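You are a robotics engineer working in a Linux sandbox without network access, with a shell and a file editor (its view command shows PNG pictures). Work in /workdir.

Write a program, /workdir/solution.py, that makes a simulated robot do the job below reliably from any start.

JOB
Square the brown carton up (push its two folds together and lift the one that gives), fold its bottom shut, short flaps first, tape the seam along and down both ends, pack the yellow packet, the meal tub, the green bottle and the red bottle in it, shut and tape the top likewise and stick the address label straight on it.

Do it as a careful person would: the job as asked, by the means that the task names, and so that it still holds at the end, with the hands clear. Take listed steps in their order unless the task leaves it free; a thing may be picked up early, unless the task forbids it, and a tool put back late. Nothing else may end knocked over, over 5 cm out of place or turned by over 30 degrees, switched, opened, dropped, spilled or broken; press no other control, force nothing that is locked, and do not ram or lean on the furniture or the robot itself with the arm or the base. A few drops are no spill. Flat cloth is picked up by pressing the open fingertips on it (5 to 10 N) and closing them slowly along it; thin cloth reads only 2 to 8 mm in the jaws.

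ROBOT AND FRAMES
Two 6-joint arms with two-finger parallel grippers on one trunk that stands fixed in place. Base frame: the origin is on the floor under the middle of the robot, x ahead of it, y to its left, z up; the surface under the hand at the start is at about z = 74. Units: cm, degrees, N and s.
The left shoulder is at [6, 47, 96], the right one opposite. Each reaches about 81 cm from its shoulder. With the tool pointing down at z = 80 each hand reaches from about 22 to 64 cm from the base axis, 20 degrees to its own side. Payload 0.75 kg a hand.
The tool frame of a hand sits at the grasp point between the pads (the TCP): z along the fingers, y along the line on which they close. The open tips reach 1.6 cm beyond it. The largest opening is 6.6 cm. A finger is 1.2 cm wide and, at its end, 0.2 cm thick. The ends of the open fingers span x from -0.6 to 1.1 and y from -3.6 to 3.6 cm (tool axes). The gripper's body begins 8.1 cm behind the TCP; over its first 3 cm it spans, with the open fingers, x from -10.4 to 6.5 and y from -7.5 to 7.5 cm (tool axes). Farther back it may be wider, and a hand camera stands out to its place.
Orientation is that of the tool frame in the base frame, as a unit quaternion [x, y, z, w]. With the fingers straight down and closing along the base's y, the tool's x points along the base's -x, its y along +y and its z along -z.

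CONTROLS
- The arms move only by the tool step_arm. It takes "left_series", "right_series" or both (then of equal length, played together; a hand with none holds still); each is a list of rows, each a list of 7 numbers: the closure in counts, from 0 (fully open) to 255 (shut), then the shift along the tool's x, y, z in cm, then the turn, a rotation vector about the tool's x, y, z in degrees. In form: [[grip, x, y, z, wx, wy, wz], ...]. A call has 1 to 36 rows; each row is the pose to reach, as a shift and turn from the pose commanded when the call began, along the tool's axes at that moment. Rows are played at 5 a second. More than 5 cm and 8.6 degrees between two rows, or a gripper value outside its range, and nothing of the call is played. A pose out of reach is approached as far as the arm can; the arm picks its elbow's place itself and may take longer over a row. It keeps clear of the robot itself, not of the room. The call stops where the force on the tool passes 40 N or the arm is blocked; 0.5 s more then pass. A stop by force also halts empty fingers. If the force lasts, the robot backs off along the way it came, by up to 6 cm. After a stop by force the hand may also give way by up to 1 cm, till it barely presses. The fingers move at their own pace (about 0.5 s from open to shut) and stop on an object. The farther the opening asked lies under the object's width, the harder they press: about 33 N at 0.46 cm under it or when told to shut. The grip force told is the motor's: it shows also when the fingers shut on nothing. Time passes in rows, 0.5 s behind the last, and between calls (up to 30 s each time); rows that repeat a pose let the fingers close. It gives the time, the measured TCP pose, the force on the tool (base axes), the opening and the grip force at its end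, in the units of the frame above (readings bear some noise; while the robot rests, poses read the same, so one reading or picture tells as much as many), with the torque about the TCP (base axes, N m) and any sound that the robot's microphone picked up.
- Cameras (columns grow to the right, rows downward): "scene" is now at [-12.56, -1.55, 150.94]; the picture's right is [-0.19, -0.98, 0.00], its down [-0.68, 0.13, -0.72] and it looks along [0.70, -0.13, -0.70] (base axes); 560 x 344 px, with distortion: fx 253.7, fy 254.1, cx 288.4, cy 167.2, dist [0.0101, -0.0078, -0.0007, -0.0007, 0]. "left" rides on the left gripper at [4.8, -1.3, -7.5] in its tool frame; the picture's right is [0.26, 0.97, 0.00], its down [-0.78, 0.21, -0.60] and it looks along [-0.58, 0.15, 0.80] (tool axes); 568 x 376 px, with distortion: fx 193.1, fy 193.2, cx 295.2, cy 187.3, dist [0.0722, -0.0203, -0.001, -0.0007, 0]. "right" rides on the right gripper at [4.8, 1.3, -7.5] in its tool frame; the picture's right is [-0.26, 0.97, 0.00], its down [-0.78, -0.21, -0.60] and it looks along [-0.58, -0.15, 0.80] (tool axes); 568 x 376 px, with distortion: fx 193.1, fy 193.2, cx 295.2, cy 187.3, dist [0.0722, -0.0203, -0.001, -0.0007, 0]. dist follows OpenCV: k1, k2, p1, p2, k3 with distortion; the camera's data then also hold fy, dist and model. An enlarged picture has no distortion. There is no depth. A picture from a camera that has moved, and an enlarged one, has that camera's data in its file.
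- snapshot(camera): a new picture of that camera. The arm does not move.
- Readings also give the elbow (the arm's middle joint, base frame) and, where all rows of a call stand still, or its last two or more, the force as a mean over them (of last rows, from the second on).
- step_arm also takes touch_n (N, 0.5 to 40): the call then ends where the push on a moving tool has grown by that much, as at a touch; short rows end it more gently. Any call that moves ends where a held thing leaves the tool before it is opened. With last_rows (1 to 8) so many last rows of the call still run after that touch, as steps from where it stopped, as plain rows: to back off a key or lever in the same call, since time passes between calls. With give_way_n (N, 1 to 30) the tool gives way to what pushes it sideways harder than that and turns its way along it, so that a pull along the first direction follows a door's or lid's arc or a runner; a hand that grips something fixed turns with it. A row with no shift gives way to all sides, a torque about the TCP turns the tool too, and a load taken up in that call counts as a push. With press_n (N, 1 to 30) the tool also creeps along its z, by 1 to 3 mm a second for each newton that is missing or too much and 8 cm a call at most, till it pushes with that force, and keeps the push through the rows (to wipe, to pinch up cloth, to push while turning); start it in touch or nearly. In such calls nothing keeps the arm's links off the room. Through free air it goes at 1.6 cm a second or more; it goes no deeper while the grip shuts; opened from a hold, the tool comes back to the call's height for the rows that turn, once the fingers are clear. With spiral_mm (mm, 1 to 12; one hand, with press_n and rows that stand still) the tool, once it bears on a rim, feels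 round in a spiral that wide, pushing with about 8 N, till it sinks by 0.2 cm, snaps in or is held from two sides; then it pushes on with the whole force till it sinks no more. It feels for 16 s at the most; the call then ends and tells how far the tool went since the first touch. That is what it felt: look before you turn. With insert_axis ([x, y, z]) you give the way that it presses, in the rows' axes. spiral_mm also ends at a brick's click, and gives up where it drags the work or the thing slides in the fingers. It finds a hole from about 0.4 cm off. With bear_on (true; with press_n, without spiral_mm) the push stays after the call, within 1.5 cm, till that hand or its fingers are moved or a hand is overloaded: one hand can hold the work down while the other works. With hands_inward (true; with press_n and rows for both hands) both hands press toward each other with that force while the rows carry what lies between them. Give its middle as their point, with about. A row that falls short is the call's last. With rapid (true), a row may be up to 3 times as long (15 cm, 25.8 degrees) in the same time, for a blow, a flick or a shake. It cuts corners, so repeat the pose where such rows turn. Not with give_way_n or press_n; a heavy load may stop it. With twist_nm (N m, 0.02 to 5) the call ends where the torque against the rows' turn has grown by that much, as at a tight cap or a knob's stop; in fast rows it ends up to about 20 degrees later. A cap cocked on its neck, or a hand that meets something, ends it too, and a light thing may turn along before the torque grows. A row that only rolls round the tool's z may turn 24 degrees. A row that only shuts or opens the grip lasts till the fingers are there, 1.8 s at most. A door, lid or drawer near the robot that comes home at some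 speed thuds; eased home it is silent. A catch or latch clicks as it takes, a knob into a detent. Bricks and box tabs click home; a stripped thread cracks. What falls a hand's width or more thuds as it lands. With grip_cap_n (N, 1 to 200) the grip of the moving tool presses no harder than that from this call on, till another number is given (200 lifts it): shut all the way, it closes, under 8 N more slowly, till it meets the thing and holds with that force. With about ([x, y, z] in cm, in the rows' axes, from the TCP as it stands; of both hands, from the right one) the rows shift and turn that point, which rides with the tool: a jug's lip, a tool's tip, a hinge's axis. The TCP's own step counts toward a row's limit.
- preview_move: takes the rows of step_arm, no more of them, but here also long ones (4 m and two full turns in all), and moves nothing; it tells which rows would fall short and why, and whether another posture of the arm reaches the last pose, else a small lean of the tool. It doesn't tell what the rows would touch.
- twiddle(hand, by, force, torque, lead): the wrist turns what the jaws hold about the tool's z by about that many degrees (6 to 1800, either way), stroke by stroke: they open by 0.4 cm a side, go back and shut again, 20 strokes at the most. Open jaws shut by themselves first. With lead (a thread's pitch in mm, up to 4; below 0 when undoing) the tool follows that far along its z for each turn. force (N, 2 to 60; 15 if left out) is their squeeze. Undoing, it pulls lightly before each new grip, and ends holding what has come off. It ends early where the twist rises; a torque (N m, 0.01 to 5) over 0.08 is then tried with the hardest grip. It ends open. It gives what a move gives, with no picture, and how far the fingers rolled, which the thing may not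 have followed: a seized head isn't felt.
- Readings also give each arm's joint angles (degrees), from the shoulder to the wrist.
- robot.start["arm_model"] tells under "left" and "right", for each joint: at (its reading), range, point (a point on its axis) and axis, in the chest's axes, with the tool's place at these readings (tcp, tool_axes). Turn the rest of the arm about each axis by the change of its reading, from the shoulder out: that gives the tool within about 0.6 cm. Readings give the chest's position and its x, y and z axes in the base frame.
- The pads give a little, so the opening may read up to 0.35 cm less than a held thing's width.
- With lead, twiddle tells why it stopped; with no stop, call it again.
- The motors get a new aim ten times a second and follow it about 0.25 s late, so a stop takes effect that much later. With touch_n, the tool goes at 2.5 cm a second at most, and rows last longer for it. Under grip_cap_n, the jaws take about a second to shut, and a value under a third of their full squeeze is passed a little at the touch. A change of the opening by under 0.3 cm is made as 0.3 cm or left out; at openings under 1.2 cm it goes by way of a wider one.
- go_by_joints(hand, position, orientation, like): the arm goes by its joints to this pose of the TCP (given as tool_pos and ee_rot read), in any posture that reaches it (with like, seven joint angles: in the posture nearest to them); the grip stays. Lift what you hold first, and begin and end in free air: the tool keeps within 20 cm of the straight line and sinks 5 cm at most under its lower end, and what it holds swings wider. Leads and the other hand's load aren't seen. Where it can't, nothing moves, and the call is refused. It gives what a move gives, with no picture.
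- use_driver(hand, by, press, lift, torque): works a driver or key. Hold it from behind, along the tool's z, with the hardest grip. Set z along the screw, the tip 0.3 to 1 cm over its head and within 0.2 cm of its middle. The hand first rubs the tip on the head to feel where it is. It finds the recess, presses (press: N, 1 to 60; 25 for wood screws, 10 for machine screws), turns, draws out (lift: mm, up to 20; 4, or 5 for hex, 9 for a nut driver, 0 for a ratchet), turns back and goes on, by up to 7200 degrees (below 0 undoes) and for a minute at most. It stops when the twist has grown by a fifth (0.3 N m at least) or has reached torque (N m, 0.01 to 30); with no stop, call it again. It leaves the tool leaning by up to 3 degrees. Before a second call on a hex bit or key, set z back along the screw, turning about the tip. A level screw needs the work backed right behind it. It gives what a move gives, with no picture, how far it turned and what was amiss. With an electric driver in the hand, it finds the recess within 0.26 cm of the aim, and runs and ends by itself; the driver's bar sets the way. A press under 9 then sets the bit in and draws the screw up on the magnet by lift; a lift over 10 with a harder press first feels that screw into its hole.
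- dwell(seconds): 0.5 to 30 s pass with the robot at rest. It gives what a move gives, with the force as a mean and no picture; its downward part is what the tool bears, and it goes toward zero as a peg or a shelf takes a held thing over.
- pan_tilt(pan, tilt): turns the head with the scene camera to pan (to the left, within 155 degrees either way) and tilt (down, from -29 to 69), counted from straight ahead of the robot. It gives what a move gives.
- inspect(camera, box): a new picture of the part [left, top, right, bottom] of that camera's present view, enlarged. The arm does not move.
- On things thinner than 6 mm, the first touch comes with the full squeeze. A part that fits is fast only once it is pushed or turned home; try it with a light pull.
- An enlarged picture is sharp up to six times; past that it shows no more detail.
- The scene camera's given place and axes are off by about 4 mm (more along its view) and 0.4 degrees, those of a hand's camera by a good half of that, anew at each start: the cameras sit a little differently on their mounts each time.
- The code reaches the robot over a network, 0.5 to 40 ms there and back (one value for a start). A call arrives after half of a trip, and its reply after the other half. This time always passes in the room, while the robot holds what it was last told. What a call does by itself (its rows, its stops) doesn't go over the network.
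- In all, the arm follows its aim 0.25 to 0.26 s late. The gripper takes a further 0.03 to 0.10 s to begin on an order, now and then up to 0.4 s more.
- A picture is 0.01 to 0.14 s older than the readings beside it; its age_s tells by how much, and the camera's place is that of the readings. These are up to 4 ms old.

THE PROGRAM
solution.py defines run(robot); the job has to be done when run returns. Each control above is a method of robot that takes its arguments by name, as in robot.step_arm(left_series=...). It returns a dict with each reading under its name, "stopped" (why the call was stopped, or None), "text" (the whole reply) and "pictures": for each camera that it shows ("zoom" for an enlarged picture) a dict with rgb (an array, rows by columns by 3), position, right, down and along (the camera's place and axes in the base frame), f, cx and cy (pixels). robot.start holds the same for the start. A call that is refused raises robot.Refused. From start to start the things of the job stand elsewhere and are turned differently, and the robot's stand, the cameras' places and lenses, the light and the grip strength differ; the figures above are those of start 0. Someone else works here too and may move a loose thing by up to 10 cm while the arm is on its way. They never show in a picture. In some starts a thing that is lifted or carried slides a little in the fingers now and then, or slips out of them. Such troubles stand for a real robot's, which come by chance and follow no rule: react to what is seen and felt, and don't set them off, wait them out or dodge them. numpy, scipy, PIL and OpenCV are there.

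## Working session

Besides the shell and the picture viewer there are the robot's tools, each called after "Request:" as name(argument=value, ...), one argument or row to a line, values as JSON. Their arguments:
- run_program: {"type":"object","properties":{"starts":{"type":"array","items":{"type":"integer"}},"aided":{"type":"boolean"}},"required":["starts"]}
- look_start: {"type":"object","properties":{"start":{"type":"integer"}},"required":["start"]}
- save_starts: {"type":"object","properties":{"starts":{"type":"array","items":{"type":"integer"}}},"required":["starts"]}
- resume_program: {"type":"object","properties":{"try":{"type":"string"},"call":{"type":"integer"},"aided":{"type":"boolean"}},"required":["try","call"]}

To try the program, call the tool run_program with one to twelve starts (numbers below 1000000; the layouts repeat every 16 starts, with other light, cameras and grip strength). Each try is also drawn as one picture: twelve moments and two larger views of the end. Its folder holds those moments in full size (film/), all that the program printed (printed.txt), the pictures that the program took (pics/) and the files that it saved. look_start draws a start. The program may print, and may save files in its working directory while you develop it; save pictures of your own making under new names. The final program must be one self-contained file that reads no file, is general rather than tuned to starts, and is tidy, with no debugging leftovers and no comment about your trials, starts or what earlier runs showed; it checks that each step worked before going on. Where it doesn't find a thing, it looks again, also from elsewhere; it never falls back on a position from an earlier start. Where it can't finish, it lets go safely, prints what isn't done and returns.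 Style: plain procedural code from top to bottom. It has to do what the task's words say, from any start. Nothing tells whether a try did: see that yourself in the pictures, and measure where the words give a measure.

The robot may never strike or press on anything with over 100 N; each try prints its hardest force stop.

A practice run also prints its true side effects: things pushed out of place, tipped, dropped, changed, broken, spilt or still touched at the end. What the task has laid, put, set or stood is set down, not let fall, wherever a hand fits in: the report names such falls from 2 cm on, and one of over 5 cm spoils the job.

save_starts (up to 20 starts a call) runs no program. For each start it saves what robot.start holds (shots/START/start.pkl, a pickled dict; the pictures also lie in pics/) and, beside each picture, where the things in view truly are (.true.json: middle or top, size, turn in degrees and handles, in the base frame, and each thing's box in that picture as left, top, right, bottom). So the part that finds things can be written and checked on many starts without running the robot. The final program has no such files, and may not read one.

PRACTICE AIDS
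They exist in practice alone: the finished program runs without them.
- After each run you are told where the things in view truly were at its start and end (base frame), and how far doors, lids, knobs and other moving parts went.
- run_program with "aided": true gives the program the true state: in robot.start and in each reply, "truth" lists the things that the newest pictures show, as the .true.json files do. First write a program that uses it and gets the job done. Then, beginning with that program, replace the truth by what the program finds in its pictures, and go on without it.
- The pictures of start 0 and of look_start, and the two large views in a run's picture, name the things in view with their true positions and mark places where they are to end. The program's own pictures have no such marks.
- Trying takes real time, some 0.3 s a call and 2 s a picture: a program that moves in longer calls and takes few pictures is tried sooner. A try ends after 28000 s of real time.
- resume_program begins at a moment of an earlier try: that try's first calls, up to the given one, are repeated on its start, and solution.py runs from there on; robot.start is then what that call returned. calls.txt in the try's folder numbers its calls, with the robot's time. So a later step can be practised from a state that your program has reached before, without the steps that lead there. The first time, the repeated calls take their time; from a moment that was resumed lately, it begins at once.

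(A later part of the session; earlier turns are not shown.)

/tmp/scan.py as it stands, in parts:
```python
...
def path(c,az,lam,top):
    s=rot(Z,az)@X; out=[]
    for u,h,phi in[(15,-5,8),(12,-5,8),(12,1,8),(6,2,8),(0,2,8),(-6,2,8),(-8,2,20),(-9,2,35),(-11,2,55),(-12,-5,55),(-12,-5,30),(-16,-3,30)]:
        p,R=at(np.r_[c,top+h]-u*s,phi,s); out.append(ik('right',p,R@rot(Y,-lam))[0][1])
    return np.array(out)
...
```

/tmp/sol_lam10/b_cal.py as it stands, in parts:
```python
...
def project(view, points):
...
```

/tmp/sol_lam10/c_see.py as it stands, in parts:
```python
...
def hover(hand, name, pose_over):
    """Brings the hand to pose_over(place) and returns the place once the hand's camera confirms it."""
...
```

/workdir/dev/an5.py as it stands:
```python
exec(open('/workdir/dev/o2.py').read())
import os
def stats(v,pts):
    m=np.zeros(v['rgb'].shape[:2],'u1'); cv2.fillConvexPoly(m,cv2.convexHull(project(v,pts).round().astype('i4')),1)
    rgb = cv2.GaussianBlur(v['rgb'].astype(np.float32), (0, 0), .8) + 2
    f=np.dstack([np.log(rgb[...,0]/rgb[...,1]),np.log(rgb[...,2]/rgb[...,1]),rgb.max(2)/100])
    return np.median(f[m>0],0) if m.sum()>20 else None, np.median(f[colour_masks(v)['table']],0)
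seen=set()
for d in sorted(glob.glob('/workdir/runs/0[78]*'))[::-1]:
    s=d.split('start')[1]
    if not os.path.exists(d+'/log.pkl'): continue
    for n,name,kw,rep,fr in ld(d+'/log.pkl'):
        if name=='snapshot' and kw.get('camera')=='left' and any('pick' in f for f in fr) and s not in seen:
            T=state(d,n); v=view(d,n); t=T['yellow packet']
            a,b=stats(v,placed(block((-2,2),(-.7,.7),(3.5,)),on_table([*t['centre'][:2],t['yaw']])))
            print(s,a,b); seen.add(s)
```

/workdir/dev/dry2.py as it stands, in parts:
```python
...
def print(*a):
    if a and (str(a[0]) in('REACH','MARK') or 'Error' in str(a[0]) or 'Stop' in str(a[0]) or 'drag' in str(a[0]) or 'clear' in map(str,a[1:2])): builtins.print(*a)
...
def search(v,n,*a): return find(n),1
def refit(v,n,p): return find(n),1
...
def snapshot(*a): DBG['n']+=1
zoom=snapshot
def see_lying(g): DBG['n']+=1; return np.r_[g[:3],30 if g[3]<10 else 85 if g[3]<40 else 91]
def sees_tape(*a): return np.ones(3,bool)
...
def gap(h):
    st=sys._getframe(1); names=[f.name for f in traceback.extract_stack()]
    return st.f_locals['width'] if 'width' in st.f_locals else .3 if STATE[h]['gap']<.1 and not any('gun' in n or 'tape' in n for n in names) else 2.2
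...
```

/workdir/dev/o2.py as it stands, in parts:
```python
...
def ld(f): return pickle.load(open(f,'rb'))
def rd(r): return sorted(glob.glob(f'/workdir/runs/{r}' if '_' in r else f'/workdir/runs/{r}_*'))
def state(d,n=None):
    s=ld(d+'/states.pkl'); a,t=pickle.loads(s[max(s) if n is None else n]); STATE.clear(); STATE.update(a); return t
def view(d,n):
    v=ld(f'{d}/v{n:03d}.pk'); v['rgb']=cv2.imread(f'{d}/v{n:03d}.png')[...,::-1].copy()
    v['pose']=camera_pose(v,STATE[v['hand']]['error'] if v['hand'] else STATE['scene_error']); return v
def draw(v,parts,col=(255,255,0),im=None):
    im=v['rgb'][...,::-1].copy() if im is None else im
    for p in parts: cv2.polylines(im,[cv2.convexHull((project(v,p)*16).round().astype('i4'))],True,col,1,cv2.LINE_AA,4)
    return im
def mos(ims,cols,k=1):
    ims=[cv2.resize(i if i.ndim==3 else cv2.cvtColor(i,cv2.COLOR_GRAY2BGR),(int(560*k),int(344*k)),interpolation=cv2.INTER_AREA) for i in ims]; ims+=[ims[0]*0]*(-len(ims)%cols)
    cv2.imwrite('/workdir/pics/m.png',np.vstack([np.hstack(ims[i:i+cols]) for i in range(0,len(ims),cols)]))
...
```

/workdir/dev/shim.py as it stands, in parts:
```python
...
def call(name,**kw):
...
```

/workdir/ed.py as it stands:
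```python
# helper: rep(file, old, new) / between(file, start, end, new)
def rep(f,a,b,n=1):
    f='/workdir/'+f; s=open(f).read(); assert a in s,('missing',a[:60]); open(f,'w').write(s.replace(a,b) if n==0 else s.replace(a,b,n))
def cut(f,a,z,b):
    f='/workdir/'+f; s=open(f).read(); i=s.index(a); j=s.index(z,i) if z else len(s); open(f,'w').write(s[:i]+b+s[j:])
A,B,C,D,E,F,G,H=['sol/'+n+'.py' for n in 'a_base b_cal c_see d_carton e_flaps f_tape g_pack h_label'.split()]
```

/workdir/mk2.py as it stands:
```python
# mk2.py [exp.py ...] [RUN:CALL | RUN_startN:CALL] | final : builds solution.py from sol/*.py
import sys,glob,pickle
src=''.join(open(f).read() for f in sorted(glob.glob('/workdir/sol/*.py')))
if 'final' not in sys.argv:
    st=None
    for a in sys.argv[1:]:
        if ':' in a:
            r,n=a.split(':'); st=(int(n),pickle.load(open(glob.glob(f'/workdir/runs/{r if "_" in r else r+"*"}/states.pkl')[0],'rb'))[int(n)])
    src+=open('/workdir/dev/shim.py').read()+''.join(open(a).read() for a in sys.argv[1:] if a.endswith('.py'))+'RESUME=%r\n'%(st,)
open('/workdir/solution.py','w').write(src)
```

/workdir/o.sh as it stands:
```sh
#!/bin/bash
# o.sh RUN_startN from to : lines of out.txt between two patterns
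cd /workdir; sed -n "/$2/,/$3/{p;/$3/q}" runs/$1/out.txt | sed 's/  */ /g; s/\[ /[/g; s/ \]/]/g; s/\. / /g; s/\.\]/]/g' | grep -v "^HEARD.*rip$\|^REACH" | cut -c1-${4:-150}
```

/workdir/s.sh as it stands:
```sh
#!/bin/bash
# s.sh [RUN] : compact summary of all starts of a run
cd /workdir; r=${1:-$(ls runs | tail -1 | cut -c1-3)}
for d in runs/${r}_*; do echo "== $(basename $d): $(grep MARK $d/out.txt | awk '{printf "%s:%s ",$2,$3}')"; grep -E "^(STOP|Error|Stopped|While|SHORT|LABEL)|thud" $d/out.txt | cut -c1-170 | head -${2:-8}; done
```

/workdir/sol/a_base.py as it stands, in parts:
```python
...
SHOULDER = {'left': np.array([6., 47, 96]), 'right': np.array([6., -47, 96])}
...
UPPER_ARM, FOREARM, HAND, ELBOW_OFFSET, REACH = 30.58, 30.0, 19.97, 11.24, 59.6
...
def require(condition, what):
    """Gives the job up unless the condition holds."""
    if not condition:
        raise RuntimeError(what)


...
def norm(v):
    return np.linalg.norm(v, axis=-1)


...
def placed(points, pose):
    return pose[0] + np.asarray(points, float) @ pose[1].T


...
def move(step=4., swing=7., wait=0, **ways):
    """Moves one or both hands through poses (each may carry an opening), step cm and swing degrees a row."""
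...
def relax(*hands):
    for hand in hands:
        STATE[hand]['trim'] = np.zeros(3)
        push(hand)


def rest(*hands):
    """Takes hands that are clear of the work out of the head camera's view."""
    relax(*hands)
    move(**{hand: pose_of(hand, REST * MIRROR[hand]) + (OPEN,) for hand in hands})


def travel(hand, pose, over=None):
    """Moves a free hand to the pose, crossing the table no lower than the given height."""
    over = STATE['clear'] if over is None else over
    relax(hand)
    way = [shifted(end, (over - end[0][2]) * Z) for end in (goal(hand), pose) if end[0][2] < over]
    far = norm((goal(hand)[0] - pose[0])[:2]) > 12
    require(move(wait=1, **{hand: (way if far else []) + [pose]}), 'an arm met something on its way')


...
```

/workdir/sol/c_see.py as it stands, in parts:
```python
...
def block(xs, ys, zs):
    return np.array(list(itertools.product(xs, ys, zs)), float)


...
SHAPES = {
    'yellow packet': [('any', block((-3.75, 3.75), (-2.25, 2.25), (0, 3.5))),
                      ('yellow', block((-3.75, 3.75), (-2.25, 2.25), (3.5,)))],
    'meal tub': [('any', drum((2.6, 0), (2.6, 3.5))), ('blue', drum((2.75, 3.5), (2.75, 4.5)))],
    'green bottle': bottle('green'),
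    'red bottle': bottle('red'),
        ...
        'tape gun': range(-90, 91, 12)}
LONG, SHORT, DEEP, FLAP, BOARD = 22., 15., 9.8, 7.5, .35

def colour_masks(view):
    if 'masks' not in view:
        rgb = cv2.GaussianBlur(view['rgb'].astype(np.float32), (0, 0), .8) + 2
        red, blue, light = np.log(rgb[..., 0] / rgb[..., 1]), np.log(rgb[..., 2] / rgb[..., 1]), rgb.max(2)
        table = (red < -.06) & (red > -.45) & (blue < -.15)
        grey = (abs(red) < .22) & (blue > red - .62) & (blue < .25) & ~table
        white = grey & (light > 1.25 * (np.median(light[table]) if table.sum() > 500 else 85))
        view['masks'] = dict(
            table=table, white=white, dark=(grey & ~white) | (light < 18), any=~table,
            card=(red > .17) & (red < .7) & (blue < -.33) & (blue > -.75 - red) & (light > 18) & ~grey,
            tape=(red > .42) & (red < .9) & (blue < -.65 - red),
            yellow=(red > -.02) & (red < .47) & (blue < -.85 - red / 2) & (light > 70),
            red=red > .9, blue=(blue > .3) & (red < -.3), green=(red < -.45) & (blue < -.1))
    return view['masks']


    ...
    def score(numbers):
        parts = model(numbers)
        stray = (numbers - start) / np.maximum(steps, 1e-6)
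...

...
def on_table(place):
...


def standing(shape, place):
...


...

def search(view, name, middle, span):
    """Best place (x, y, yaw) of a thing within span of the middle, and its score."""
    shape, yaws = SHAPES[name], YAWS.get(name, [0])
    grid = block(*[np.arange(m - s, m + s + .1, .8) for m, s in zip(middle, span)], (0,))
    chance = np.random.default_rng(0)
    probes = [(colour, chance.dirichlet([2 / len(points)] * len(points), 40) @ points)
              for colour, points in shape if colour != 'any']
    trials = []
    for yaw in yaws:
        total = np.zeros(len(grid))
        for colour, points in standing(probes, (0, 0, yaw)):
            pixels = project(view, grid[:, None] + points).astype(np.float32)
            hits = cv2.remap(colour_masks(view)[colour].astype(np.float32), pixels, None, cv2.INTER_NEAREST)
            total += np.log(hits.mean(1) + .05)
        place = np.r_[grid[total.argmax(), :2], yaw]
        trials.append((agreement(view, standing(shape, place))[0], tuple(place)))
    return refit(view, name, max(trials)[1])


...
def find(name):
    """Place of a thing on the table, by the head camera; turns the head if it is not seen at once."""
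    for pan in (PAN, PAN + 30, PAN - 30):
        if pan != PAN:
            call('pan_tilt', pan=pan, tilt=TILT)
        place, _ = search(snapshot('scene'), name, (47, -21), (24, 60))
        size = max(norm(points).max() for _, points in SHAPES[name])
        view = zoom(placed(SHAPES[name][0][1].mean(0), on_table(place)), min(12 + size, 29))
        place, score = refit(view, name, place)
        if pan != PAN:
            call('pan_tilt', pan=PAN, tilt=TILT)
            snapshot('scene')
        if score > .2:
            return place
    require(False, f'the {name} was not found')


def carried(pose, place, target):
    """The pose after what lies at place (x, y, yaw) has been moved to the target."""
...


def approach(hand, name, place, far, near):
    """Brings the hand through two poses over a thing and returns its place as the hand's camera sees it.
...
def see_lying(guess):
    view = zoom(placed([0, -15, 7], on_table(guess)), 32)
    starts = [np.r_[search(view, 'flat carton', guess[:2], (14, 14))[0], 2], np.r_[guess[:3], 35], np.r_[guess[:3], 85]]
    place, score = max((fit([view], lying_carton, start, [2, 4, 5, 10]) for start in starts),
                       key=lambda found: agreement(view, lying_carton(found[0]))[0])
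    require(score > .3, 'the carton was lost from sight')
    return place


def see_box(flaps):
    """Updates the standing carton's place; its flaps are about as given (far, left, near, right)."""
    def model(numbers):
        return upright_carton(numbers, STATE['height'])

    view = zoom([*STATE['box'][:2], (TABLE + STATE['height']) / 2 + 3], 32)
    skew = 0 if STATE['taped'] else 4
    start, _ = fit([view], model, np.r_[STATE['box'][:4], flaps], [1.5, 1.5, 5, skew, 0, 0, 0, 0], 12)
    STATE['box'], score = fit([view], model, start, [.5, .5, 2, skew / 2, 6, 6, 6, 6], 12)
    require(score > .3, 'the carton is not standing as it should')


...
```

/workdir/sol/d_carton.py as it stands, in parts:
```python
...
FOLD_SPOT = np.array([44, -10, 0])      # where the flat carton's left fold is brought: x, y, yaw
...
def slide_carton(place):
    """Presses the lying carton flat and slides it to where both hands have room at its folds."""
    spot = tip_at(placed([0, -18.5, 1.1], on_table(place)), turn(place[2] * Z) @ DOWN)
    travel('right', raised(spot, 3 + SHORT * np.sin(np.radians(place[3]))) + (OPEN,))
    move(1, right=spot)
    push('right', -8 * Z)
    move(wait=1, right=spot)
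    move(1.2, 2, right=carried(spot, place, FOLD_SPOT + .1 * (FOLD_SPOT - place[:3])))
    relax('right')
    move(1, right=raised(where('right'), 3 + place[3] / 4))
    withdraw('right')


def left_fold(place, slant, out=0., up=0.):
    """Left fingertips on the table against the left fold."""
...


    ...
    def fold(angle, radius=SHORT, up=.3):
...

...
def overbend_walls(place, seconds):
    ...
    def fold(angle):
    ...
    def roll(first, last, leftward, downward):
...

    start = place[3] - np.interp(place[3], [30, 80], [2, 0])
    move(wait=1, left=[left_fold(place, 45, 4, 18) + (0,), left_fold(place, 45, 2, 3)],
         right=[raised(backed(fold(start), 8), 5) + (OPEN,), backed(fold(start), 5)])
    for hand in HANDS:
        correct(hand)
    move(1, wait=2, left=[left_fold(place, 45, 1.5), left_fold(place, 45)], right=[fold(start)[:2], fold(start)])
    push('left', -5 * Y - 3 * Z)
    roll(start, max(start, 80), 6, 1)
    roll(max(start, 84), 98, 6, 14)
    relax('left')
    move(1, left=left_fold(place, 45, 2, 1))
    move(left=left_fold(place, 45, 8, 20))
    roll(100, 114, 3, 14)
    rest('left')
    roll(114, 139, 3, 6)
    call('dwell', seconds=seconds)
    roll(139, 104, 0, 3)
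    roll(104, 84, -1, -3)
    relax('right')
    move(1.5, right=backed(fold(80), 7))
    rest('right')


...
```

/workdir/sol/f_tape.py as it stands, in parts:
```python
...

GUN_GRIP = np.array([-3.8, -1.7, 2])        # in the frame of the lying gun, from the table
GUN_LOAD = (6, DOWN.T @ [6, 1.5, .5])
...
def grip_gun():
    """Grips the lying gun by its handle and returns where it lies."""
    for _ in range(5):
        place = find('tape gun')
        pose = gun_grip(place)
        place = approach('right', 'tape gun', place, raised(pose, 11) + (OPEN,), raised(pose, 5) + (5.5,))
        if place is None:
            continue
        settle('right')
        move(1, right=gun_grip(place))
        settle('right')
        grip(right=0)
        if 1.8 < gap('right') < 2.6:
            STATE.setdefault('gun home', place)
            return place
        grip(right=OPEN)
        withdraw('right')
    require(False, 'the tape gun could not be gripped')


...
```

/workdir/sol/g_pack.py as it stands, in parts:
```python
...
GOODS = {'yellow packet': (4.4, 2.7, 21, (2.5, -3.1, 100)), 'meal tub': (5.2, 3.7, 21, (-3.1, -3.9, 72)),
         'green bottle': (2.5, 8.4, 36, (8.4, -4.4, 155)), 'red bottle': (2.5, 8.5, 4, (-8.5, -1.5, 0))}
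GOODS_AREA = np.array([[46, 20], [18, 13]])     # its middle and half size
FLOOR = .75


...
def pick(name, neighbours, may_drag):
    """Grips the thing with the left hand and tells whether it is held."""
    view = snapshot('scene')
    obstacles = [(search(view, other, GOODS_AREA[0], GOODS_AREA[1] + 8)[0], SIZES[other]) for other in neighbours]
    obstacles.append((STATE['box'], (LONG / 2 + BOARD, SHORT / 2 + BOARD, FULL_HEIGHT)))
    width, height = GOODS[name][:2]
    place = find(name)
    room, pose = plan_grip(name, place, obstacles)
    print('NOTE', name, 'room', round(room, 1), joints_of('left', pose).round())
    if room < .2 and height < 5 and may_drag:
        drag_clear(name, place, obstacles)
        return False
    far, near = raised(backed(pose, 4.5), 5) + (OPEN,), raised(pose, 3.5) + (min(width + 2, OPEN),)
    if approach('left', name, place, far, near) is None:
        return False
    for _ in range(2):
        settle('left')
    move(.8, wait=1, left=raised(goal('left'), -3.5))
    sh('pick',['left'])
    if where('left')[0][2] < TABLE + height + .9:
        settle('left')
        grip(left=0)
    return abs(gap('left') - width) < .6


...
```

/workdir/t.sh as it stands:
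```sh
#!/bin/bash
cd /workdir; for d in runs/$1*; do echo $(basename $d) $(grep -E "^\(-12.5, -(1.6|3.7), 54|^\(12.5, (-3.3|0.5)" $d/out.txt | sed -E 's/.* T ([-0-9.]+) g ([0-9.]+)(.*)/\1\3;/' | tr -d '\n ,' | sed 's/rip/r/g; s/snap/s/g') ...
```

View /workdir/pics/m.png

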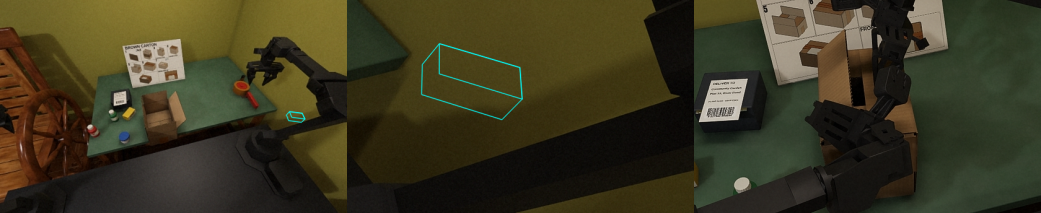

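```bash
cd /workdir && python3 - <<'P'
exec(open('ed.py').read())
rep(C,"LONG, SHORT, DEEP,","GOODS_AREA = np.array([[46, 20], [18, 13]])     # its middle and half size\nAREAS = {'flat carton': ((47, -12), (24, 30)), 'tape gun': ((47, -45), (24, 36))}\nLONG, SHORT, DEEP,")
rep(G,"GOODS_AREA = np.array([[46, 20], [18, 13]])     # its middle and half size\n","")
rep(C,'''def search(view, name, middle, span):
    """Best place (x, y, yaw) of a thing within span of the middle, and its score."""
''','''def search(view, name, area=None):
    """Best place (x, y, yaw) of a thing within an area (middle, half size), and its score."""
    middle, span = area or AREAS.get(name, GOODS_AREA + [[0], [8]])
''')
rep(C,"search(snapshot('scene'), name, (47, -21), (24, 60))","search(snapshot('scene'), name)")
rep(C,"search(view, 'flat carton', guess[:2], (14, 14))[0], 2], np.r_[guess[:3], 35], np.r_[guess[:3], 85]]","search(view, 'flat carton', (guess[:2], (14, 14)))[0], 2]]\n    starts += [np.r_[guess[:3], angle] for angle in (35, 85, 110)]")
rep(G,"search(view, other, GOODS_AREA[0], GOODS_AREA[1] + 8)","search(view, other)")
rep(C,"require(score > .3, 'the carton is not standing","require(score > .12, 'the carton is not standing")
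rep(A,"    relax(hand)\n    way = [shifted","    require(norm(pose[0] - SHOULDER[hand]) < REACH + HAND, 'the work is out of reach')\n    relax(hand)\n    way = [shifted")
rep(F,"GUN_GRIP = np.array([-3.8, -1.7, 2])        #","GUN_GRIP = np.array([-4.1, -1.7, 2.1])      #")
rep(F,"if 1.8 < gap('right') < 2.6:","if 1.8 < gap('right') < 2.45:")
rep(D,'''    """Presses the lying carton flat and slides it to where both hands have room at its folds."""
''','''    """Presses the lying carton flat and slides it to where both hands have room at its folds.

    It turns with the fingers only while it slides, so a short way gets a detour.
    """
    target = FOLD_SPOT + .1 * (FOLD_SPOT - place[:3])
    detour = (place[:3] + target) / 2 - max(6 - norm((target - place[:3])[:2]), 0) * Y
''')
rep(D,"right=carried(spot, place, FOLD_SPOT + .1 * (FOLD_SPOT - place[:3])))","right=[carried(spot, place, detour), carried(spot, place, target)])")
cut(D,"    roll(max(start, 84), 98, 6, 14)","    roll(104, 84",'''    roll(max(start, 84), 100, 7, 21)
    relax('left')
    move(1.2, left=[left_fold(place, 47, 1.5, .7), left_fold(place, 47, 4, 3)], right=[fold(106), fold(113)])
    move(left=left_fold(place, 45, 9, 20))
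    rest('left')
    if see_lying(place)[3] > 95:
        roll(114, 139, 3, 7)
        call('dwell', seconds=seconds)
        roll(139, 104, 0, 3)
''')
P
grep -n "search(" sol/*.py | grep -v "def "; python3 mk2.py && sed -i 's/return np.r_\[g\[:3\],30 if/return np.r_[g[:3],113 if sys._getframe(1).f_code.co_name[0]=="o" else 30 if/' dev/dry2.py && python3 dev/dry2.py 9 2>&1 | grep -v "MARK" | cut -c1-160 | tail; python3 - <<'P'
exec(open('/workdir/dev/o2.py').read())
# head search for all goods in all recent starts
for d in rd('080')+rd('081'):
    T=state(d,45); v=view(d,45); o=[]
    for n in list(GOODS)+['label']:
        p,s=search(v,n); o.append(round(float(norm(p[:2]-T[{'label':'address label'}.get(n,n)]['centre'][:2])),1))
    print(d[-2:],max(o),end='; ')
P
```

```text
sol/c_see.py:166:        place, _ = search(snapshot('scene'), name)
sol/c_see.py:202:    starts = [np.r_[search(view, 'flat carton', (guess[:2], (14, 14)))[0], 2]]
sol/g_pack.py:185:    obstacles = [(search(view, other)[0], SIZES[other]) for other in neighbours]
CLEAR 25 ['erect_carton:863', 'square_up:814', 'overbend_walls:787', 'send_rows:221'] hands 99 table -0.4
CLEAR 26 ['erect_carton:863', 'square_up:814', 'overbend_walls:789', 'roll:779', 'send_rows:221'] hands 99 table -0.6
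CLEAR 27 ['erect_carton:863', 'square_up:814', 'overbend_walls:790', 'roll:779', 'send_rows:221'] hands 99 table -0.6
CLEAR 40 ['erect_carton:863', 'square_up:814', 'overbend_walls:787', 'send_rows:221'] hands 99 table -0.4
CLEAR 41 ['erect_carton:863', 'square_up:814', 'overbend_walls:789', 'roll:779', 'send_rows:221'] hands 99 table -0.6
CLEAR 42 ['erect_carton:863', 'square_up:814', 'overbend_walls:790', 'roll:779', 'send_rows:221'] hands 99 table -0.6
CLEAR 375 ['seal:1237', 'tape_top:1179', 'send_rows:221'] hands 1.9 table 13.2
16 1.0; 17 0.5; 18 0.6; 19 0.6; 22 0.7; 25 0.5; 29 0.7; 30 0.8; 18 0.5; 19 0.8; 22 21.9; 25 14.9; 26 1.1; 28 24.5; 29 0.6; 30 1.0; 
```

```bash
cd /workdir && python3 - <<'P'
exec(open('ed.py').read())
cut(D,"    move(1.2, left=[left_fold(place, 47","    rest('left')",'''    move(2.5, left=[left_fold(place, 46, 2, .7), left_fold(place, 43, 5.5, 5), left_fold(place, 45, 9, 20)],
         right=[fold(angle) for angle in (103, 107, 114)])
''')
P
python3 - <<'P'
exec(open('/workdir/dev/o2.py').read())
for s in 22,25,28:
    d=rd(f'081_start{s}')[0]; T=state(d,45); v=view(d,45); print(s,v['hand'],[e[1:3] for e in ld(d+'/log.pkl') if e[0]==45])
    for n in list(GOODS)+['label']:
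        p,sc=search(v,n); t=T[{'label':'address label'}.get(n,n)]['centre']
        if norm(p[:2]-t[:2])>2: print(n,p,sc,t)
P
```

```text
22 None [('snapshot', {'camera': 'scene'})]
yellow packet [75.26 38.89 -1.79] 0.6305405487885346 [54.6, 31.7, 75.7]
25 None [('snapshot', {'camera': 'scene'})]
yellow packet [60.05 38.22  5.64] 0.659484791811512 [49.4, 27.8, 75.7]
28 None [('snapshot', {'camera': 'scene'})]
yellow packet [ 62.83  39.11 155.67] 0.6284884075785793 [41.3, 27.4, 75.7]
```

```bash
cd /workdir && python3 - <<'P'
exec(open('/workdir/dev/an5.py').read().split('seen=set()')[0])
A=[];B=[];seen=set()
for d in sorted(glob.glob('/workdir/runs/0[78]*'))[::-1]:
    s=d.split('start')[1]
    if s in seen or not os.path.exists(d+'/v045.pk'): continue
    seen.add(s); T=state(d,45); v=view(d,45); t=T['yellow packet']
    a,b=stats(v,placed(block((-3,3),(-1.5,1.5),(3.5,)),on_table([*t['centre'][:2],t['yaw']])))
    rgb = cv2.GaussianBlur(v['rgb'].astype(np.float32), (0, 0), .8) + 2
    f=np.dstack([np.log(rgb[...,0]/rgb[...,1]),np.log(rgb[...,2]/rgb[...,1]),rgb.max(2)/100])
    px=project(v,block(range(20,76),range(37,46),(77.5,))).round().astype(int); w=f[px[:,1],px[:,0]]; w=w[(w[:,1]<-.8)&(w[:,0]<.3)]
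    w=np.percentile(w,85,axis=0)
    A.append([a[0],a[0]-b[0],a[2]/b[2]]); B.append([w[0],w[0]-b[0],w[2]/b[2]])
print(len(A)); 
for M in A,B: print(np.min(M,0),np.median(M,0),np.max(M,0))
P
```

```text
23
[0.14 0.3  1.86] [0.21 0.41 2.21] [0.31 0.55 2.58]
[0.18 0.38 0.74] [0.23 0.43 0.91] [0.28 0.46 1.05]
```

```bash
cd /workdir && python3 - <<'P'
exec(open('ed.py').read())
rep(C,"        white = grey & (light > 1.25 * (np.median(light[table]) if table.sum() > 500 else 85))\n","        table_light = np.median(light[table]) if table.sum() > 500 else 85\n        white = grey & (light > 1.25 * table_light)\n")
rep(C,"(light > 70)","(light > 1.45 * table_light)")
P
python3 - <<'P'
exec(open('/workdir/dev/o2.py').read())
import os
seen=set()
for d in sorted(glob.glob('/workdir/runs/0[78]*'))[::-1]:
    s=d.split('start')[1]
    if s in seen or not os.path.exists(d+'/v045.pk'): continue
    seen.add(s); T=state(d,45); v=view(d,45); o=[]
    for n in list(GOODS)+['label']:
        p,sc=search(v,n); o.append(round(float(norm(p[:2]-T[{'label':'address label'}.get(n,n)]['centre'][:2])),1))
    print(s,max(o),end='; ')
P
grep -n "yellow\|search\|SHAPES" sol/b_cal.py; python3 mk2.py
```

```text
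30 0.9; 29 0.6; 28 0.8; 26 1.1; 25 0.6; 22 0.7; 19 0.8; 18 0.5; 17 0.5; 16 1.0; 9 0.5; 14 0.6; 12 0.9; 11 0.6; 10 1.4; 7 0.7; 15 0.7; 8 1.2; 4 0.8; 5 0.5; 3 0.9; 2 0.9; 1 0.4; 
```

Request:
run_program(
  starts=[22,25,28,29,30],
  aided=true,
)

```text
start 22: the program ran to its end; ended at 936 s after 495 calls; force stops 0; side effects: none; picture: runs/082_start22/film.png
truly, at the start (base frame, cm): brown carton middle [50.0, -4.0, 74.2], turned -90.0 degrees; yellow packet middle [54.6, 31.7, 75.7], turned 180.0 degrees; brown carton inside top [45.3, -4.0, 81.8], turned -90.0 degrees; meal tub middle [49.8, 24.4, 76.2], turned 177.0 degrees; green bottle middle [33.6, 21.8, 78.2], turned -9.0 degrees; red bottle middle [49.0, 13.8, 78.2], turned 50.0 degrees; address label middle [61.0, 17.0, 81.5], turned -90.0 degrees; brown carton left bottom flap middle [41.3, -0.5, 74.8], turned to 0.0 degrees (shut 90.0, open 0.0); brown carton front bottom flap middle [40.9, -4.0, 74.2], turned to 0.0 degrees (shut 90.0, open 0.0); brown carton back bottom flap middle [40.9, -19.0, 75.1], turned to 0.0 degrees (shut 90.0, open 0.0); brown carton left wall middle [50.0, -0.5, 74.8], turned to 2.0 degrees (shut 90.0, open 0.0); label feeder middle [63.6, 17.0, 77.7], turned -90.0 degrees; brown carton back wall middle [50.0, -19.0, 75.1], turned to 178.0 degrees (shut 90.0, open 0.0); brown carton left top flap middle [58.7, -0.5, 74.8], turned to 0.0 degrees (shut 90.0, open 0.0); brown carton front top flap middle [59.1, -4.0, 74.2], turned to 0.0 degrees (shut 90.0, open 0.0); brown carton back top flap middle [59.1, -19.0, 75.1], turned to 0.0 degrees (shut 90.0, open 0.0)
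truly, at the end (base frame, cm): brown carton middle [43.3, -1.2, 79.5], turned -11.0 degrees; brown carton inside top [41.8, -8.8, 74.8], turned -11.0 degrees; address label middle [42.5, -5.4, 85.0], turned -101.0 degrees; red tape gun middle [51.9, -41.6, 76.9], turned 10.0 degrees
truly, parts that move: brown carton left bottom flap turns from 90 (shut) to 0 (open) degrees: 0 at the start, 0 to 90 on the way, 89.7 at the end; brown carton front bottom flap turns from 90 (shut) to 0 (open) degrees: 0 at the start, 0 to 90.2 on the way, 90 at the end; brown carton back bottom flap turns from 90 (shut) to 0 (open) degrees: 0 at the start, -0.3 to 90.4 on the way, 90 at the end; brown carton left wall turns from 90 (shut) to 0 (open) degrees: 2 at the start, 2 to 135 on the way, 88.8 at the end; brown carton back wall turns from 90 (shut) to 0 (open) degrees: 178 at the start, 45 to 178 on the way, 91.2 at the end; brown carton left top flap turns from 90 (shut) to 0 (open) degrees: 0 at the start, -0.9 to 99.5 on the way, 89.8 at the end; brown carton front top flap turns from 90 (shut) to 0 (open) degrees: 0 at the start, -0.8 to 90.2 on the way, 90.1 at the end; brown carton back top flap turns from 90 (shut) to 0 (open) degrees: 0 at the start, -39.5 to 90.3 on the way, 90 at the end

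start 25: the program ran to its end; ended at 663 s after 365 calls; force stops 0; side effects: none; picture: runs/082_start25/film.png
truly, at the start (base frame, cm): yellow packet middle [49.4, 27.8, 75.7], turned 153.0 degrees; brown carton inside top [37.8, -6.5, 81.8], turned -91.0 degrees; meal tub middle [37.8, 10.5, 76.2], turned 93.0 degrees; green bottle middle [32.1, 19.9, 78.2], turned -101.0 degrees; red bottle middle [33.6, 29.4, 78.2], turned -154.0 degrees; address label middle [46.9, 15.3, 81.5], turned -85.0 degrees; brown carton left bottom flap middle [33.9, -2.9, 74.8], turned to 0.0 degrees (shut 90.0, open 0.0); brown carton front bottom flap middle [33.4, -6.4, 74.2], turned to 0.0 degrees (shut 90.0, open 0.0); brown carton left wall middle [42.6, -3.1, 74.8], turned to 2.0 degrees (shut 90.0, open 0.0); brown carton back bottom flap middle [33.0, -21.4, 75.1], turned to 0.0 degrees (shut 90.0, open 0.0); brown carton back wall middle [42.2, -21.6, 75.1], turned to 178.0 degrees (shut 90.0, open 0.0); brown carton left top flap middle [51.4, -3.3, 74.8], turned to 0.0 degrees (shut 90.0, open 0.0); brown carton front top flap middle [51.7, -6.8, 74.2], turned to 0.0 degrees (shut 90.0, open 0.0); brown carton back top flap middle [51.3, -21.8, 75.1], turned to 0.0 degrees (shut 90.0, open 0.0); label feeder middle [49.5, 15.5, 77.7], turned -85.0 degrees; carton leaflet middle [73.5, -1.5, 87.3], turned -91.0 degrees
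truly, at the end (base frame, cm): brown carton middle [37.6, 3.8, 79.5], turned 0.0 degrees; yellow packet middle [40.8, -6.9, 76.4], turned 99.0 degrees; meal tub middle [37.8, 10.5, 76.2], turned 93.0 degrees; green bottle middle [32.1, 19.9, 78.2], turned -101.0 degrees; red bottle middle [33.6, 29.4, 78.2], turned -154.0 degrees; address label middle [46.9, 15.3, 81.5], turned -85.0 degrees; red tape gun middle [53.7, -42.2, 76.9], turned 37.0 degrees; brown carton back top flap middle [38.2, -14.0, 87.7], turned to -40.3 degrees (shut 90.0, open 0.0)
truly, parts that move: brown carton left bottom flap turns from 90 (shut) to 0 (open) degrees: 0 at the start, 0 to 90 on the way, 89.7 at the end; brown carton front bottom flap turns from 90 (shut) to 0 (open) degrees: 0 at the start, -0.1 to 90.3 on the way, 90.1 at the end; brown carton left wall turns from 90 (shut) to 0 (open) degrees: 2 at the start, 2 to 135 on the way, 87.4 at the end; brown carton back bottom flap turns from 90 (shut) to 0 (open) degrees: 0 at the start, -1.2 to 90.3 on the way, 90 at the end; brown carton back wall turns from 90 (shut) to 0 (open) degrees: 178 at the start, 45 to 178 on the way, 92.6 at the end; brown carton left top flap turns from 90 (shut) to 0 (open) degrees: 0 at the start, 0 to 0 on the way, 0 at the end; brown carton front top flap turns from 90 (shut) to 0 (open) degrees: 0 at the start, -1.5 to 3.3 on the way, 0.7 at the end; brown carton back top flap turns from 90 (shut) to 0 (open) degrees: 0 at the start, -40.4 to 3.9 on the way, -40.3 at the end

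start 28: the program ran to its end; ended at 682 s after 365 calls; force stops 0; side effects: none; picture: runs/082_start28/film.png
truly, at the start (base frame, cm): yellow packet middle [41.3, 27.4, 75.7], turned -143.0 degrees; brown carton inside top [40.3, -4.0, 81.8], turned -90.0 degrees; meal tub middle [46.5, 11.5, 76.2], turned 140.0 degrees; green bottle middle [33.4, 18.3, 78.2], turned -108.0 degrees; red bottle middle [32.8, 25.7, 78.2], turned -63.0 degrees; address label middle [56.0, 17.0, 81.5], turned -90.0 degrees; brown carton front bottom flap middle [35.9, -4.0, 74.2], turned to 0.0 degrees (shut 90.0, open 0.0); brown carton left bottom flap middle [36.3, -0.5, 74.8], turned to 0.0 degrees (shut 90.0, open 0.0); brown carton back bottom flap middle [35.9, -19.0, 75.1], turned to 0.0 degrees (shut 90.0, open 0.0); brown carton left wall middle [45.0, -0.5, 74.8], turned to 2.0 degrees (shut 90.0, open 0.0); brown carton back wall middle [45.0, -19.0, 75.1], turned to 178.0 degrees (shut 90.0, open 0.0); brown carton left top flap middle [53.7, -0.5, 74.8], turned to 0.0 degrees (shut 90.0, open 0.0); brown carton front top flap middle [54.1, -4.0, 74.2], turned to 0.0 degrees (shut 90.0, open 0.0); brown carton back top flap middle [54.1, -19.0, 75.1], turned to 0.0 degrees (shut 90.0, open 0.0); label feeder middle [58.6, 17.0, 77.7], turned -90.0 degrees; red tape gun middle [46.4, -42.1, 76.9], turned 10.0 degrees
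truly, at the end (base frame, cm): brown carton middle [37.2, 3.5, 79.5], turned 0.0 degrees; yellow packet middle [40.5, -7.5, 76.4], turned -80.0 degrees; meal tub middle [46.5, 11.5, 76.2], turned 140.0 degrees; green bottle middle [33.4, 18.3, 78.2], turned -108.0 degrees; red bottle middle [32.8, 25.7, 78.2], turned -63.0 degrees; address label middle [56.0, 17.0, 81.5], turned -90.0 degrees; red tape gun middle [46.5, -42.3, 76.9], turned 12.0 degrees; brown carton back top flap middle [37.9, -14.4, 87.7], turned to -40.8 degrees (shut 90.0, open 0.0)
truly, parts that move: brown carton front bottom flap turns from 90 (shut) to 0 (open) degrees: 0 at the start, 0 to 90.3 on the way, 90 at the end; brown carton left bottom flap turns from 90 (shut) to 0 (open) degrees: 0 at the start, 0 to 90.1 on the way, 89.7 at the end; brown carton back bottom flap turns from 90 (shut) to 0 (open) degrees: 0 at the start, 0 to 90.4 on the way, 90 at the end; brown carton left wall turns from 90 (shut) to 0 (open) degrees: 2 at the start, 2 to 135 on the way, 87.4 at the end; brown carton back wall turns from 90 (shut) to 0 (open) degrees: 178 at the start, 45 to 178 on the way, 92.6 at the end; brown carton left top flap turns from 90 (shut) to 0 (open) degrees: 0 at the start, 0 to 0 on the way, -0 at the end; brown carton front top flap turns from 90 (shut) to 0 (open) degrees: 0 at the start, -2.4 to 3.4 on the way, 1.2 at the end; brown carton back top flap turns from 90 (shut) to 0 (open) degrees: 0 at the start, -40.9 to 3.9 on the way, -40.8 at the end

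start 29: the program ran to its end; ended at 1109 s after 609 calls; force stops 0; side effects: none; picture: runs/082_start29/film.png
truly, at the start (base frame, cm): brown carton middle [42.6, -5.6, 74.2], turned -82.0 degrees; yellow packet middle [64.5, 26.9, 75.7], turned 161.0 degrees; brown carton inside top [38.0, -6.3, 81.8], turned -82.0 degrees; meal tub middle [37.5, 11.3, 76.2], turned 160.0 degrees; green bottle middle [39.0, 22.0, 78.2], turned 0.0 degrees; red bottle middle [39.4, 29.5, 78.2], turned -41.0 degrees; address label middle [51.6, 14.9, 81.5], turned -91.0 degrees; label feeder middle [54.2, 14.8, 77.7], turned -91.0 degrees; brown carton left bottom flap middle [33.5, -3.4, 74.8], turned to 0.0 degrees (shut 90.0, open 0.0); brown carton front bottom flap middle [33.6, -6.9, 74.2], turned to 0.0 degrees (shut 90.0, open 0.0); brown carton left wall middle [42.1, -2.1, 74.8], turned to 2.0 degrees (shut 90.0, open 0.0); brown carton back bottom flap middle [35.8, -21.8, 75.1], turned to 0.0 degrees (shut 90.0, open 0.0); brown carton back wall middle [44.8, -20.4, 75.1], turned to 178.0 degrees (shut 90.0, open 0.0); brown carton left top flap middle [50.8, -0.9, 74.8], turned to 0.0 degrees (shut 90.0, open 0.0); brown carton front top flap middle [51.7, -4.3, 74.2], turned to 0.0 degrees (shut 90.0, open 0.0); brown carton back top flap middle [53.8, -19.1, 75.1], turned to 0.0 degrees (shut 90.0, open 0.0)
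truly, at the end (base frame, cm): brown carton middle [43.1, -0.8, 79.5], turned -5.0 degrees; address label middle [42.5, -5.0, 85.0], turned -95.0 degrees; red tape gun middle [49.8, -38.5, 76.9], turned 21.0 degrees
truly, parts that move: brown carton left bottom flap turns from 90 (shut) to 0 (open) degrees: 0 at the start, 0 to 90 on the way, 89.7 at the end; brown carton front bottom flap turns from 90 (shut) to 0 (open) degrees: 0 at the start, -0.2 to 90.3 on the way, 90 at the end; brown carton left wall turns from 90 (shut) to 0 (open) degrees: 2 at the start, 2 to 135 on the way, 89.2 at the end; brown carton back bottom flap turns from 90 (shut) to 0 (open) degrees: 0 at the start, -1.2 to 90.3 on the way, 90 at the end; brown carton back wall turns from 90 (shut) to 0 (open) degrees: 178 at the start, 45 to 178 on the way, 90.8 at the end; brown carton left top flap turns from 90 (shut) to 0 (open) degrees: 0 at the start, -0.2 to 97.9 on the way, 89.9 at the end; brown carton front top flap turns from 90 (shut) to 0 (open) degrees: 0 at the start, -2.4 to 90.3 on the way, 90.2 at the end; brown carton back top flap turns from 90 (shut) to 0 (open) degrees: 0 at the start, -40.4 to 90.3 on the way, 90 at the end

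start 30: the program ran to its end; ended at 946 s after 511 calls; force stops 0; side effects: none; picture: runs/082_start30/film.png
truly, at the start (base frame, cm): yellow packet middle [51.1, 12.9, 75.7], turned -40.0 degrees; brown carton inside top [45.3, -4.0, 81.8], turned -90.0 degrees; meal tub middle [34.1, 16.1, 76.2], turned -94.0 degrees; green bottle middle [50.1, 21.9, 78.2], turned 104.0 degrees; red bottle middle [42.2, 32.7, 78.2], turned -29.0 degrees; address label middle [61.0, 17.0, 81.5], turned -90.0 degrees; brown carton back bottom flap middle [40.9, -19.0, 75.1], turned to 0.0 degrees (shut 90.0, open 0.0); brown carton front bottom flap middle [40.9, -4.0, 74.2], turned to 0.0 degrees (shut 90.0, open 0.0); brown carton left bottom flap middle [41.3, -0.5, 74.8], turned to 0.0 degrees (shut 90.0, open 0.0); brown carton back wall middle [50.0, -19.0, 75.1], turned to 178.0 degrees (shut 90.0, open 0.0); brown carton left wall middle [50.0, -0.5, 74.8], turned to 2.0 degrees (shut 90.0, open 0.0); brown carton back top flap middle [59.1, -19.0, 75.1], turned to 0.0 degrees (shut 90.0, open 0.0); brown carton front top flap middle [59.1, -4.0, 74.2], turned to 0.0 degrees (shut 90.0, open 0.0); brown carton left top flap middle [58.7, -0.5, 74.8], turned to 0.0 degrees (shut 90.0, open 0.0); red tape gun middle [51.4, -42.1, 76.9], turned 10.0 degrees; label feeder middle [63.6, 17.0, 77.7], turned -90.0 degrees
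truly, at the end (base frame, cm): brown carton middle [44.0, -2.1, 79.5], turned -10.0 degrees; address label middle [43.5, -6.4, 85.0], turned -100.0 degrees; red tape gun middle [51.6, -41.6, 76.9], turned 10.0 degrees; brown carton back wall middle [41.7, -17.3, 79.5], turned to 91.2 degrees (shut 90.0, open 0.0)
truly, parts that move: brown carton back bottom flap turns from 90 (shut) to 0 (open) degrees: 0 at the start, 0 to 90.3 on the way, 90 at the end; brown carton front bottom flap turns from 90 (shut) to 0 (open) degrees: 0 at the start, 0 to 90.2 on the way, 90 at the end; brown carton left bottom flap turns from 90 (shut) to 0 (open) degrees: 0 at the start, 0 to 90 on the way, 89.7 at the end; brown carton back wall turns from 90 (shut) to 0 (open) degrees: 178 at the start, 45 to 178 on the way, 91.2 at the end; brown carton left wall turns from 90 (shut) to 0 (open) degrees: 2 at the start, 2 to 135 on the way, 88.8 at the end; brown carton back top flap turns from 90 (shut) to 0 (open) degrees: 0 at the start, -40.5 to 90.3 on the way, 90 at the end; brown carton front top flap turns from 90 (shut) to 0 (open) degrees: 0 at the start, -3.2 to 90.2 on the way, 90.1 at the end; brown carton left top flap turns from 90 (shut) to 0 (open) degrees: 0 at the start, -0.2 to 97 on the way, 89.8 at the end
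```

```bash
cd /workdir; ./s.sh 082 3 | sed -E 's/calibrate:[0-9]+ slide_gun:[0-9]+ //; s/Not done.*//; s/(erect_carton|seal|turn_over|creased|packed):[0-9]+ //g' | cut -c1-190; ./t.sh 082; ./o.sh 082_start28 "NOTE meal" "Stopped" 100 | head -5; grep -h "NOTE drag\|room" runs/082_start{22,30}/out.txt | cut -c6-32 | tr '\n' ';'; grep -h "near " runs/082*/out.txt | awk '{printf $2" "}';  python3 - <<'P'
exec(open('/workdir/dev/o2.py').read())
ims=[]
for s in 25,28:
    d=rd(f'082_start{s}')[0]; n=int([l for l in open(d+'/out.txt') if 'approach' in l and 'tub' in l][0].split()[2]); T=state(d,n)
    for k in n,n+2:
      try:
        v=view(d,k); p,sc=refit(v,'meal tub',np.r_[T['meal tub']['centre'][:2],0]); print(p,sc); ims.append(draw(v,[q for _,q in standing(SHAPES['meal tub'],p)]))
      except FileNotFoundError: pass
mos(ims,len(ims),.5)
P
```

```text
== 082_start22: square:97 shut:169 gun:181 taped:217 spread:253 pack:354 shut:414 gun:426 taped:462 stick_label:495 
LABEL [-0.1  3.4  0. ] 0 0
== 082_start25: square:96 shut:168 gun:181 taped:217 spread:251 FAILED:342 
Stopped: the meal tub could not be packed. 
== 082_start28: square:96 shut:165 gun:178 taped:214 spread:249 FAILED:342 
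Stopped: the meal tub could not be packed. 
== 082_start29: square:96 shut:168 gun:181 taped:217 spread:252 pack:351 shut:411 gun:424 taped:460 gun:481 taped:517 gun:537 taped:573 stick_label:609 
LABEL [-0.3  3.4  0. ] 0 0
== 082_start30: square:96 shut:168 gun:181 taped:217 spread:253 pack:369 shut:429 gun:442 taped:478 stick_label:511 
LABEL [0.1 3.4 0. ] 0 0
082_start22 -0.99r;-0.97rr;0.99r;1.09;1.11r;-0.97r;-0.97rr;0.99r;1.08r;1.13r; 16 21 9 16 20 7
082_start25 -0.99r;-0.86rr;0.94r;1.11;1.11r; 16 19 5
082_start28 -1.32r;-1.15rr;1.11r;1.24;1.34rr; 16 19 10
082_start29 -0.8r;-0.73rr;0.79r;0.85;0.96;-0.77r;-0.8rr;0.82;0.9;0.95;-0.68r;-0.73r;0.86;0.76;0.96;-0.75r;-0.73r;0.86;0.93r;0.93; 1 6 7 1 0 10 1 0 9 16 5 9
082_start30 -1.08r;-1.04rr;1.08r;1.04r;1.11r;-0.96r;-0.99rr;1.09r;1.17;1.24r; 16 21 8 16 20 9
NOTE meal tub room 1.3 [-36 55 56 -14 75 118]
NOTE approach 277 meal tub [-29.2 0.3 0] 0.04
NOTE meal tub room 1.3 [-36 55 56 -14 75 118]
NOTE approach 287 meal tub [-29 0.2 0] 0.04
NOTE meal tub room 1.3 [-36 55 56 -14 75 118]
yellow packet room 0.9 [-15;meal tub room 2.0 [-32.  34;green bottle room 2.0 [ -56;red bottle room 2.0 [-38.  ;yellow packet room -0.8 [-3;drag [-6.  0.  0.] 0.580378;yellow packet room 1.6 [-42;meal tub room 2.0 [-44.  24;green bottle room 2.0 [-35.;red bottle room 2.0 [-23.  ;0.61 0.61 0.44 0.74 0.67 0.74 0.61 0.8 0.6 0.65 0.72 0.64 0.61 0.66 0.68 0.68 0.57 0.62 0.73 0.41 0.71 0.76 0.61 0.56 0.55 0.82 0.58 0.62 0.67 0.73 0.72 0.58 0.62 0.36 [37.49 10.21  0.  ] -0.1482228339736949
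[16.67 11.56  0.  ] 0.048917108012990686
```

View /workdir/pics/m.png

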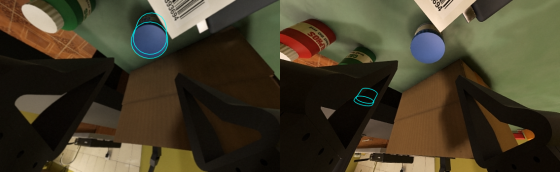

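Request:
save_starts(
  starts=[100,101,102,103,104,105,106,107,108,109,110,111,112,113,114,115,116,117,118,119],
)

```text
shots/100: start.pkl, pics/000_scene.true.json, pics/000_right.true.json, pics/000_left.true.json
shots/101: start.pkl, pics/000_scene.true.json, pics/000_right.true.json, pics/000_left.true.json
shots/102: start.pkl, pics/000_scene.true.json, pics/000_right.true.json, pics/000_left.true.json
shots/103: start.pkl, pics/000_scene.true.json, pics/000_right.true.json, pics/000_left.true.json
shots/104: start.pkl, pics/000_scene.true.json, pics/000_right.true.json, pics/000_left.true.json
shots/105: start.pkl, pics/000_scene.true.json, pics/000_right.true.json, pics/000_left.true.json
shots/106: start.pkl, pics/000_scene.true.json, pics/000_right.true.json, pics/000_left.true.json
shots/107: start.pkl, pics/000_scene.true.json, pics/000_right.true.json, pics/000_left.true.json
shots/108: start.pkl, pics/000_scene.true.json, pics/000_right.true.json, pics/000_left.true.json
shots/109: start.pkl, pics/000_scene.true.json, pics/000_right.true.json, pics/000_left.true.json
shots/110: start.pkl, pics/000_scene.true.json, pics/000_right.true.json, pics/000_left.true.json
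shots/111: start.pkl, pics/000_scene.true.json, pics/000_right.true.json, pics/000_left.true.json
shots/112: start.pkl, pics/000_scene.true.json, pics/000_right.true.json, pics/000_left.true.json
shots/113: start.pkl, pics/000_scene.true.json, pics/000_right.true.json, pics/000_left.true.json
shots/114: start.pkl, pics/000_scene.true.json, pics/000_right.true.json, pics/000_left.true.json
shots/115: start.pkl, pics/000_scene.true.json, pics/000_right.true.json, pics/000_left.true.json
shots/116: start.pkl, pics/000_scene.true.json, pics/000_right.true.json, pics/000_left.true.json
shots/117: start.pkl, pics/000_scene.true.json, pics/000_right.true.json, pics/000_left.true.json
shots/118: start.pkl, pics/000_scene.true.json, pics/000_right.true.json, pics/000_left.true.json
shots/119: start.pkl, pics/000_scene.true.json, pics/000_right.true.json, pics/000_left.true.json
```

Request:
save_starts(
  starts=[120,121,122,123,124,125,126,127,128,129,130,131,132,133,134,135,136,137,138,139],
)

```text
shots/120: start.pkl, pics/000_scene.true.json, pics/000_right.true.json, pics/000_left.true.json
shots/121: start.pkl, pics/000_scene.true.json, pics/000_right.true.json, pics/000_left.true.json
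shots/122: start.pkl, pics/000_scene.true.json, pics/000_right.true.json, pics/000_left.true.json
shots/123: start.pkl, pics/000_scene.true.json, pics/000_right.true.json, pics/000_left.true.json
shots/124: start.pkl, pics/000_scene.true.json, pics/000_right.true.json, pics/000_left.true.json
shots/125: start.pkl, pics/000_scene.true.json, pics/000_right.true.json, pics/000_left.true.json
shots/126: start.pkl, pics/000_scene.true.json, pics/000_right.true.json, pics/000_left.true.json
shots/127: start.pkl, pics/000_scene.true.json, pics/000_right.true.json, pics/000_left.true.json
shots/128: start.pkl, pics/000_scene.true.json, pics/000_right.true.json, pics/000_left.true.json
shots/129: start.pkl, pics/000_scene.true.json, pics/000_right.true.json, pics/000_left.true.json
shots/130: start.pkl, pics/000_scene.true.json, pics/000_right.true.json, pics/000_left.true.json
shots/131: start.pkl, pics/000_scene.true.json, pics/000_right.true.json, pics/000_left.true.json
shots/132: start.pkl, pics/000_scene.true.json, pics/000_right.true.json, pics/000_left.true.json
shots/133: start.pkl, pics/000_scene.true.json, pics/000_right.true.json, pics/000_left.true.json
shots/134: start.pkl, pics/000_scene.true.json, pics/000_right.true.json, pics/000_left.true.json
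shots/135: start.pkl, pics/000_scene.true.json, pics/000_right.true.json, pics/000_left.true.json
shots/136: start.pkl, pics/000_scene.true.json, pics/000_right.true.json, pics/000_left.true.json
shots/137: start.pkl, pics/000_scene.true.json, pics/000_right.true.json, pics/000_left.true.json
shots/138: start.pkl, pics/000_scene.true.json, pics/000_right.true.json, pics/000_left.true.json
shots/139: start.pkl, pics/000_scene.true.json, pics/000_right.true.json, pics/000_left.true.json
```

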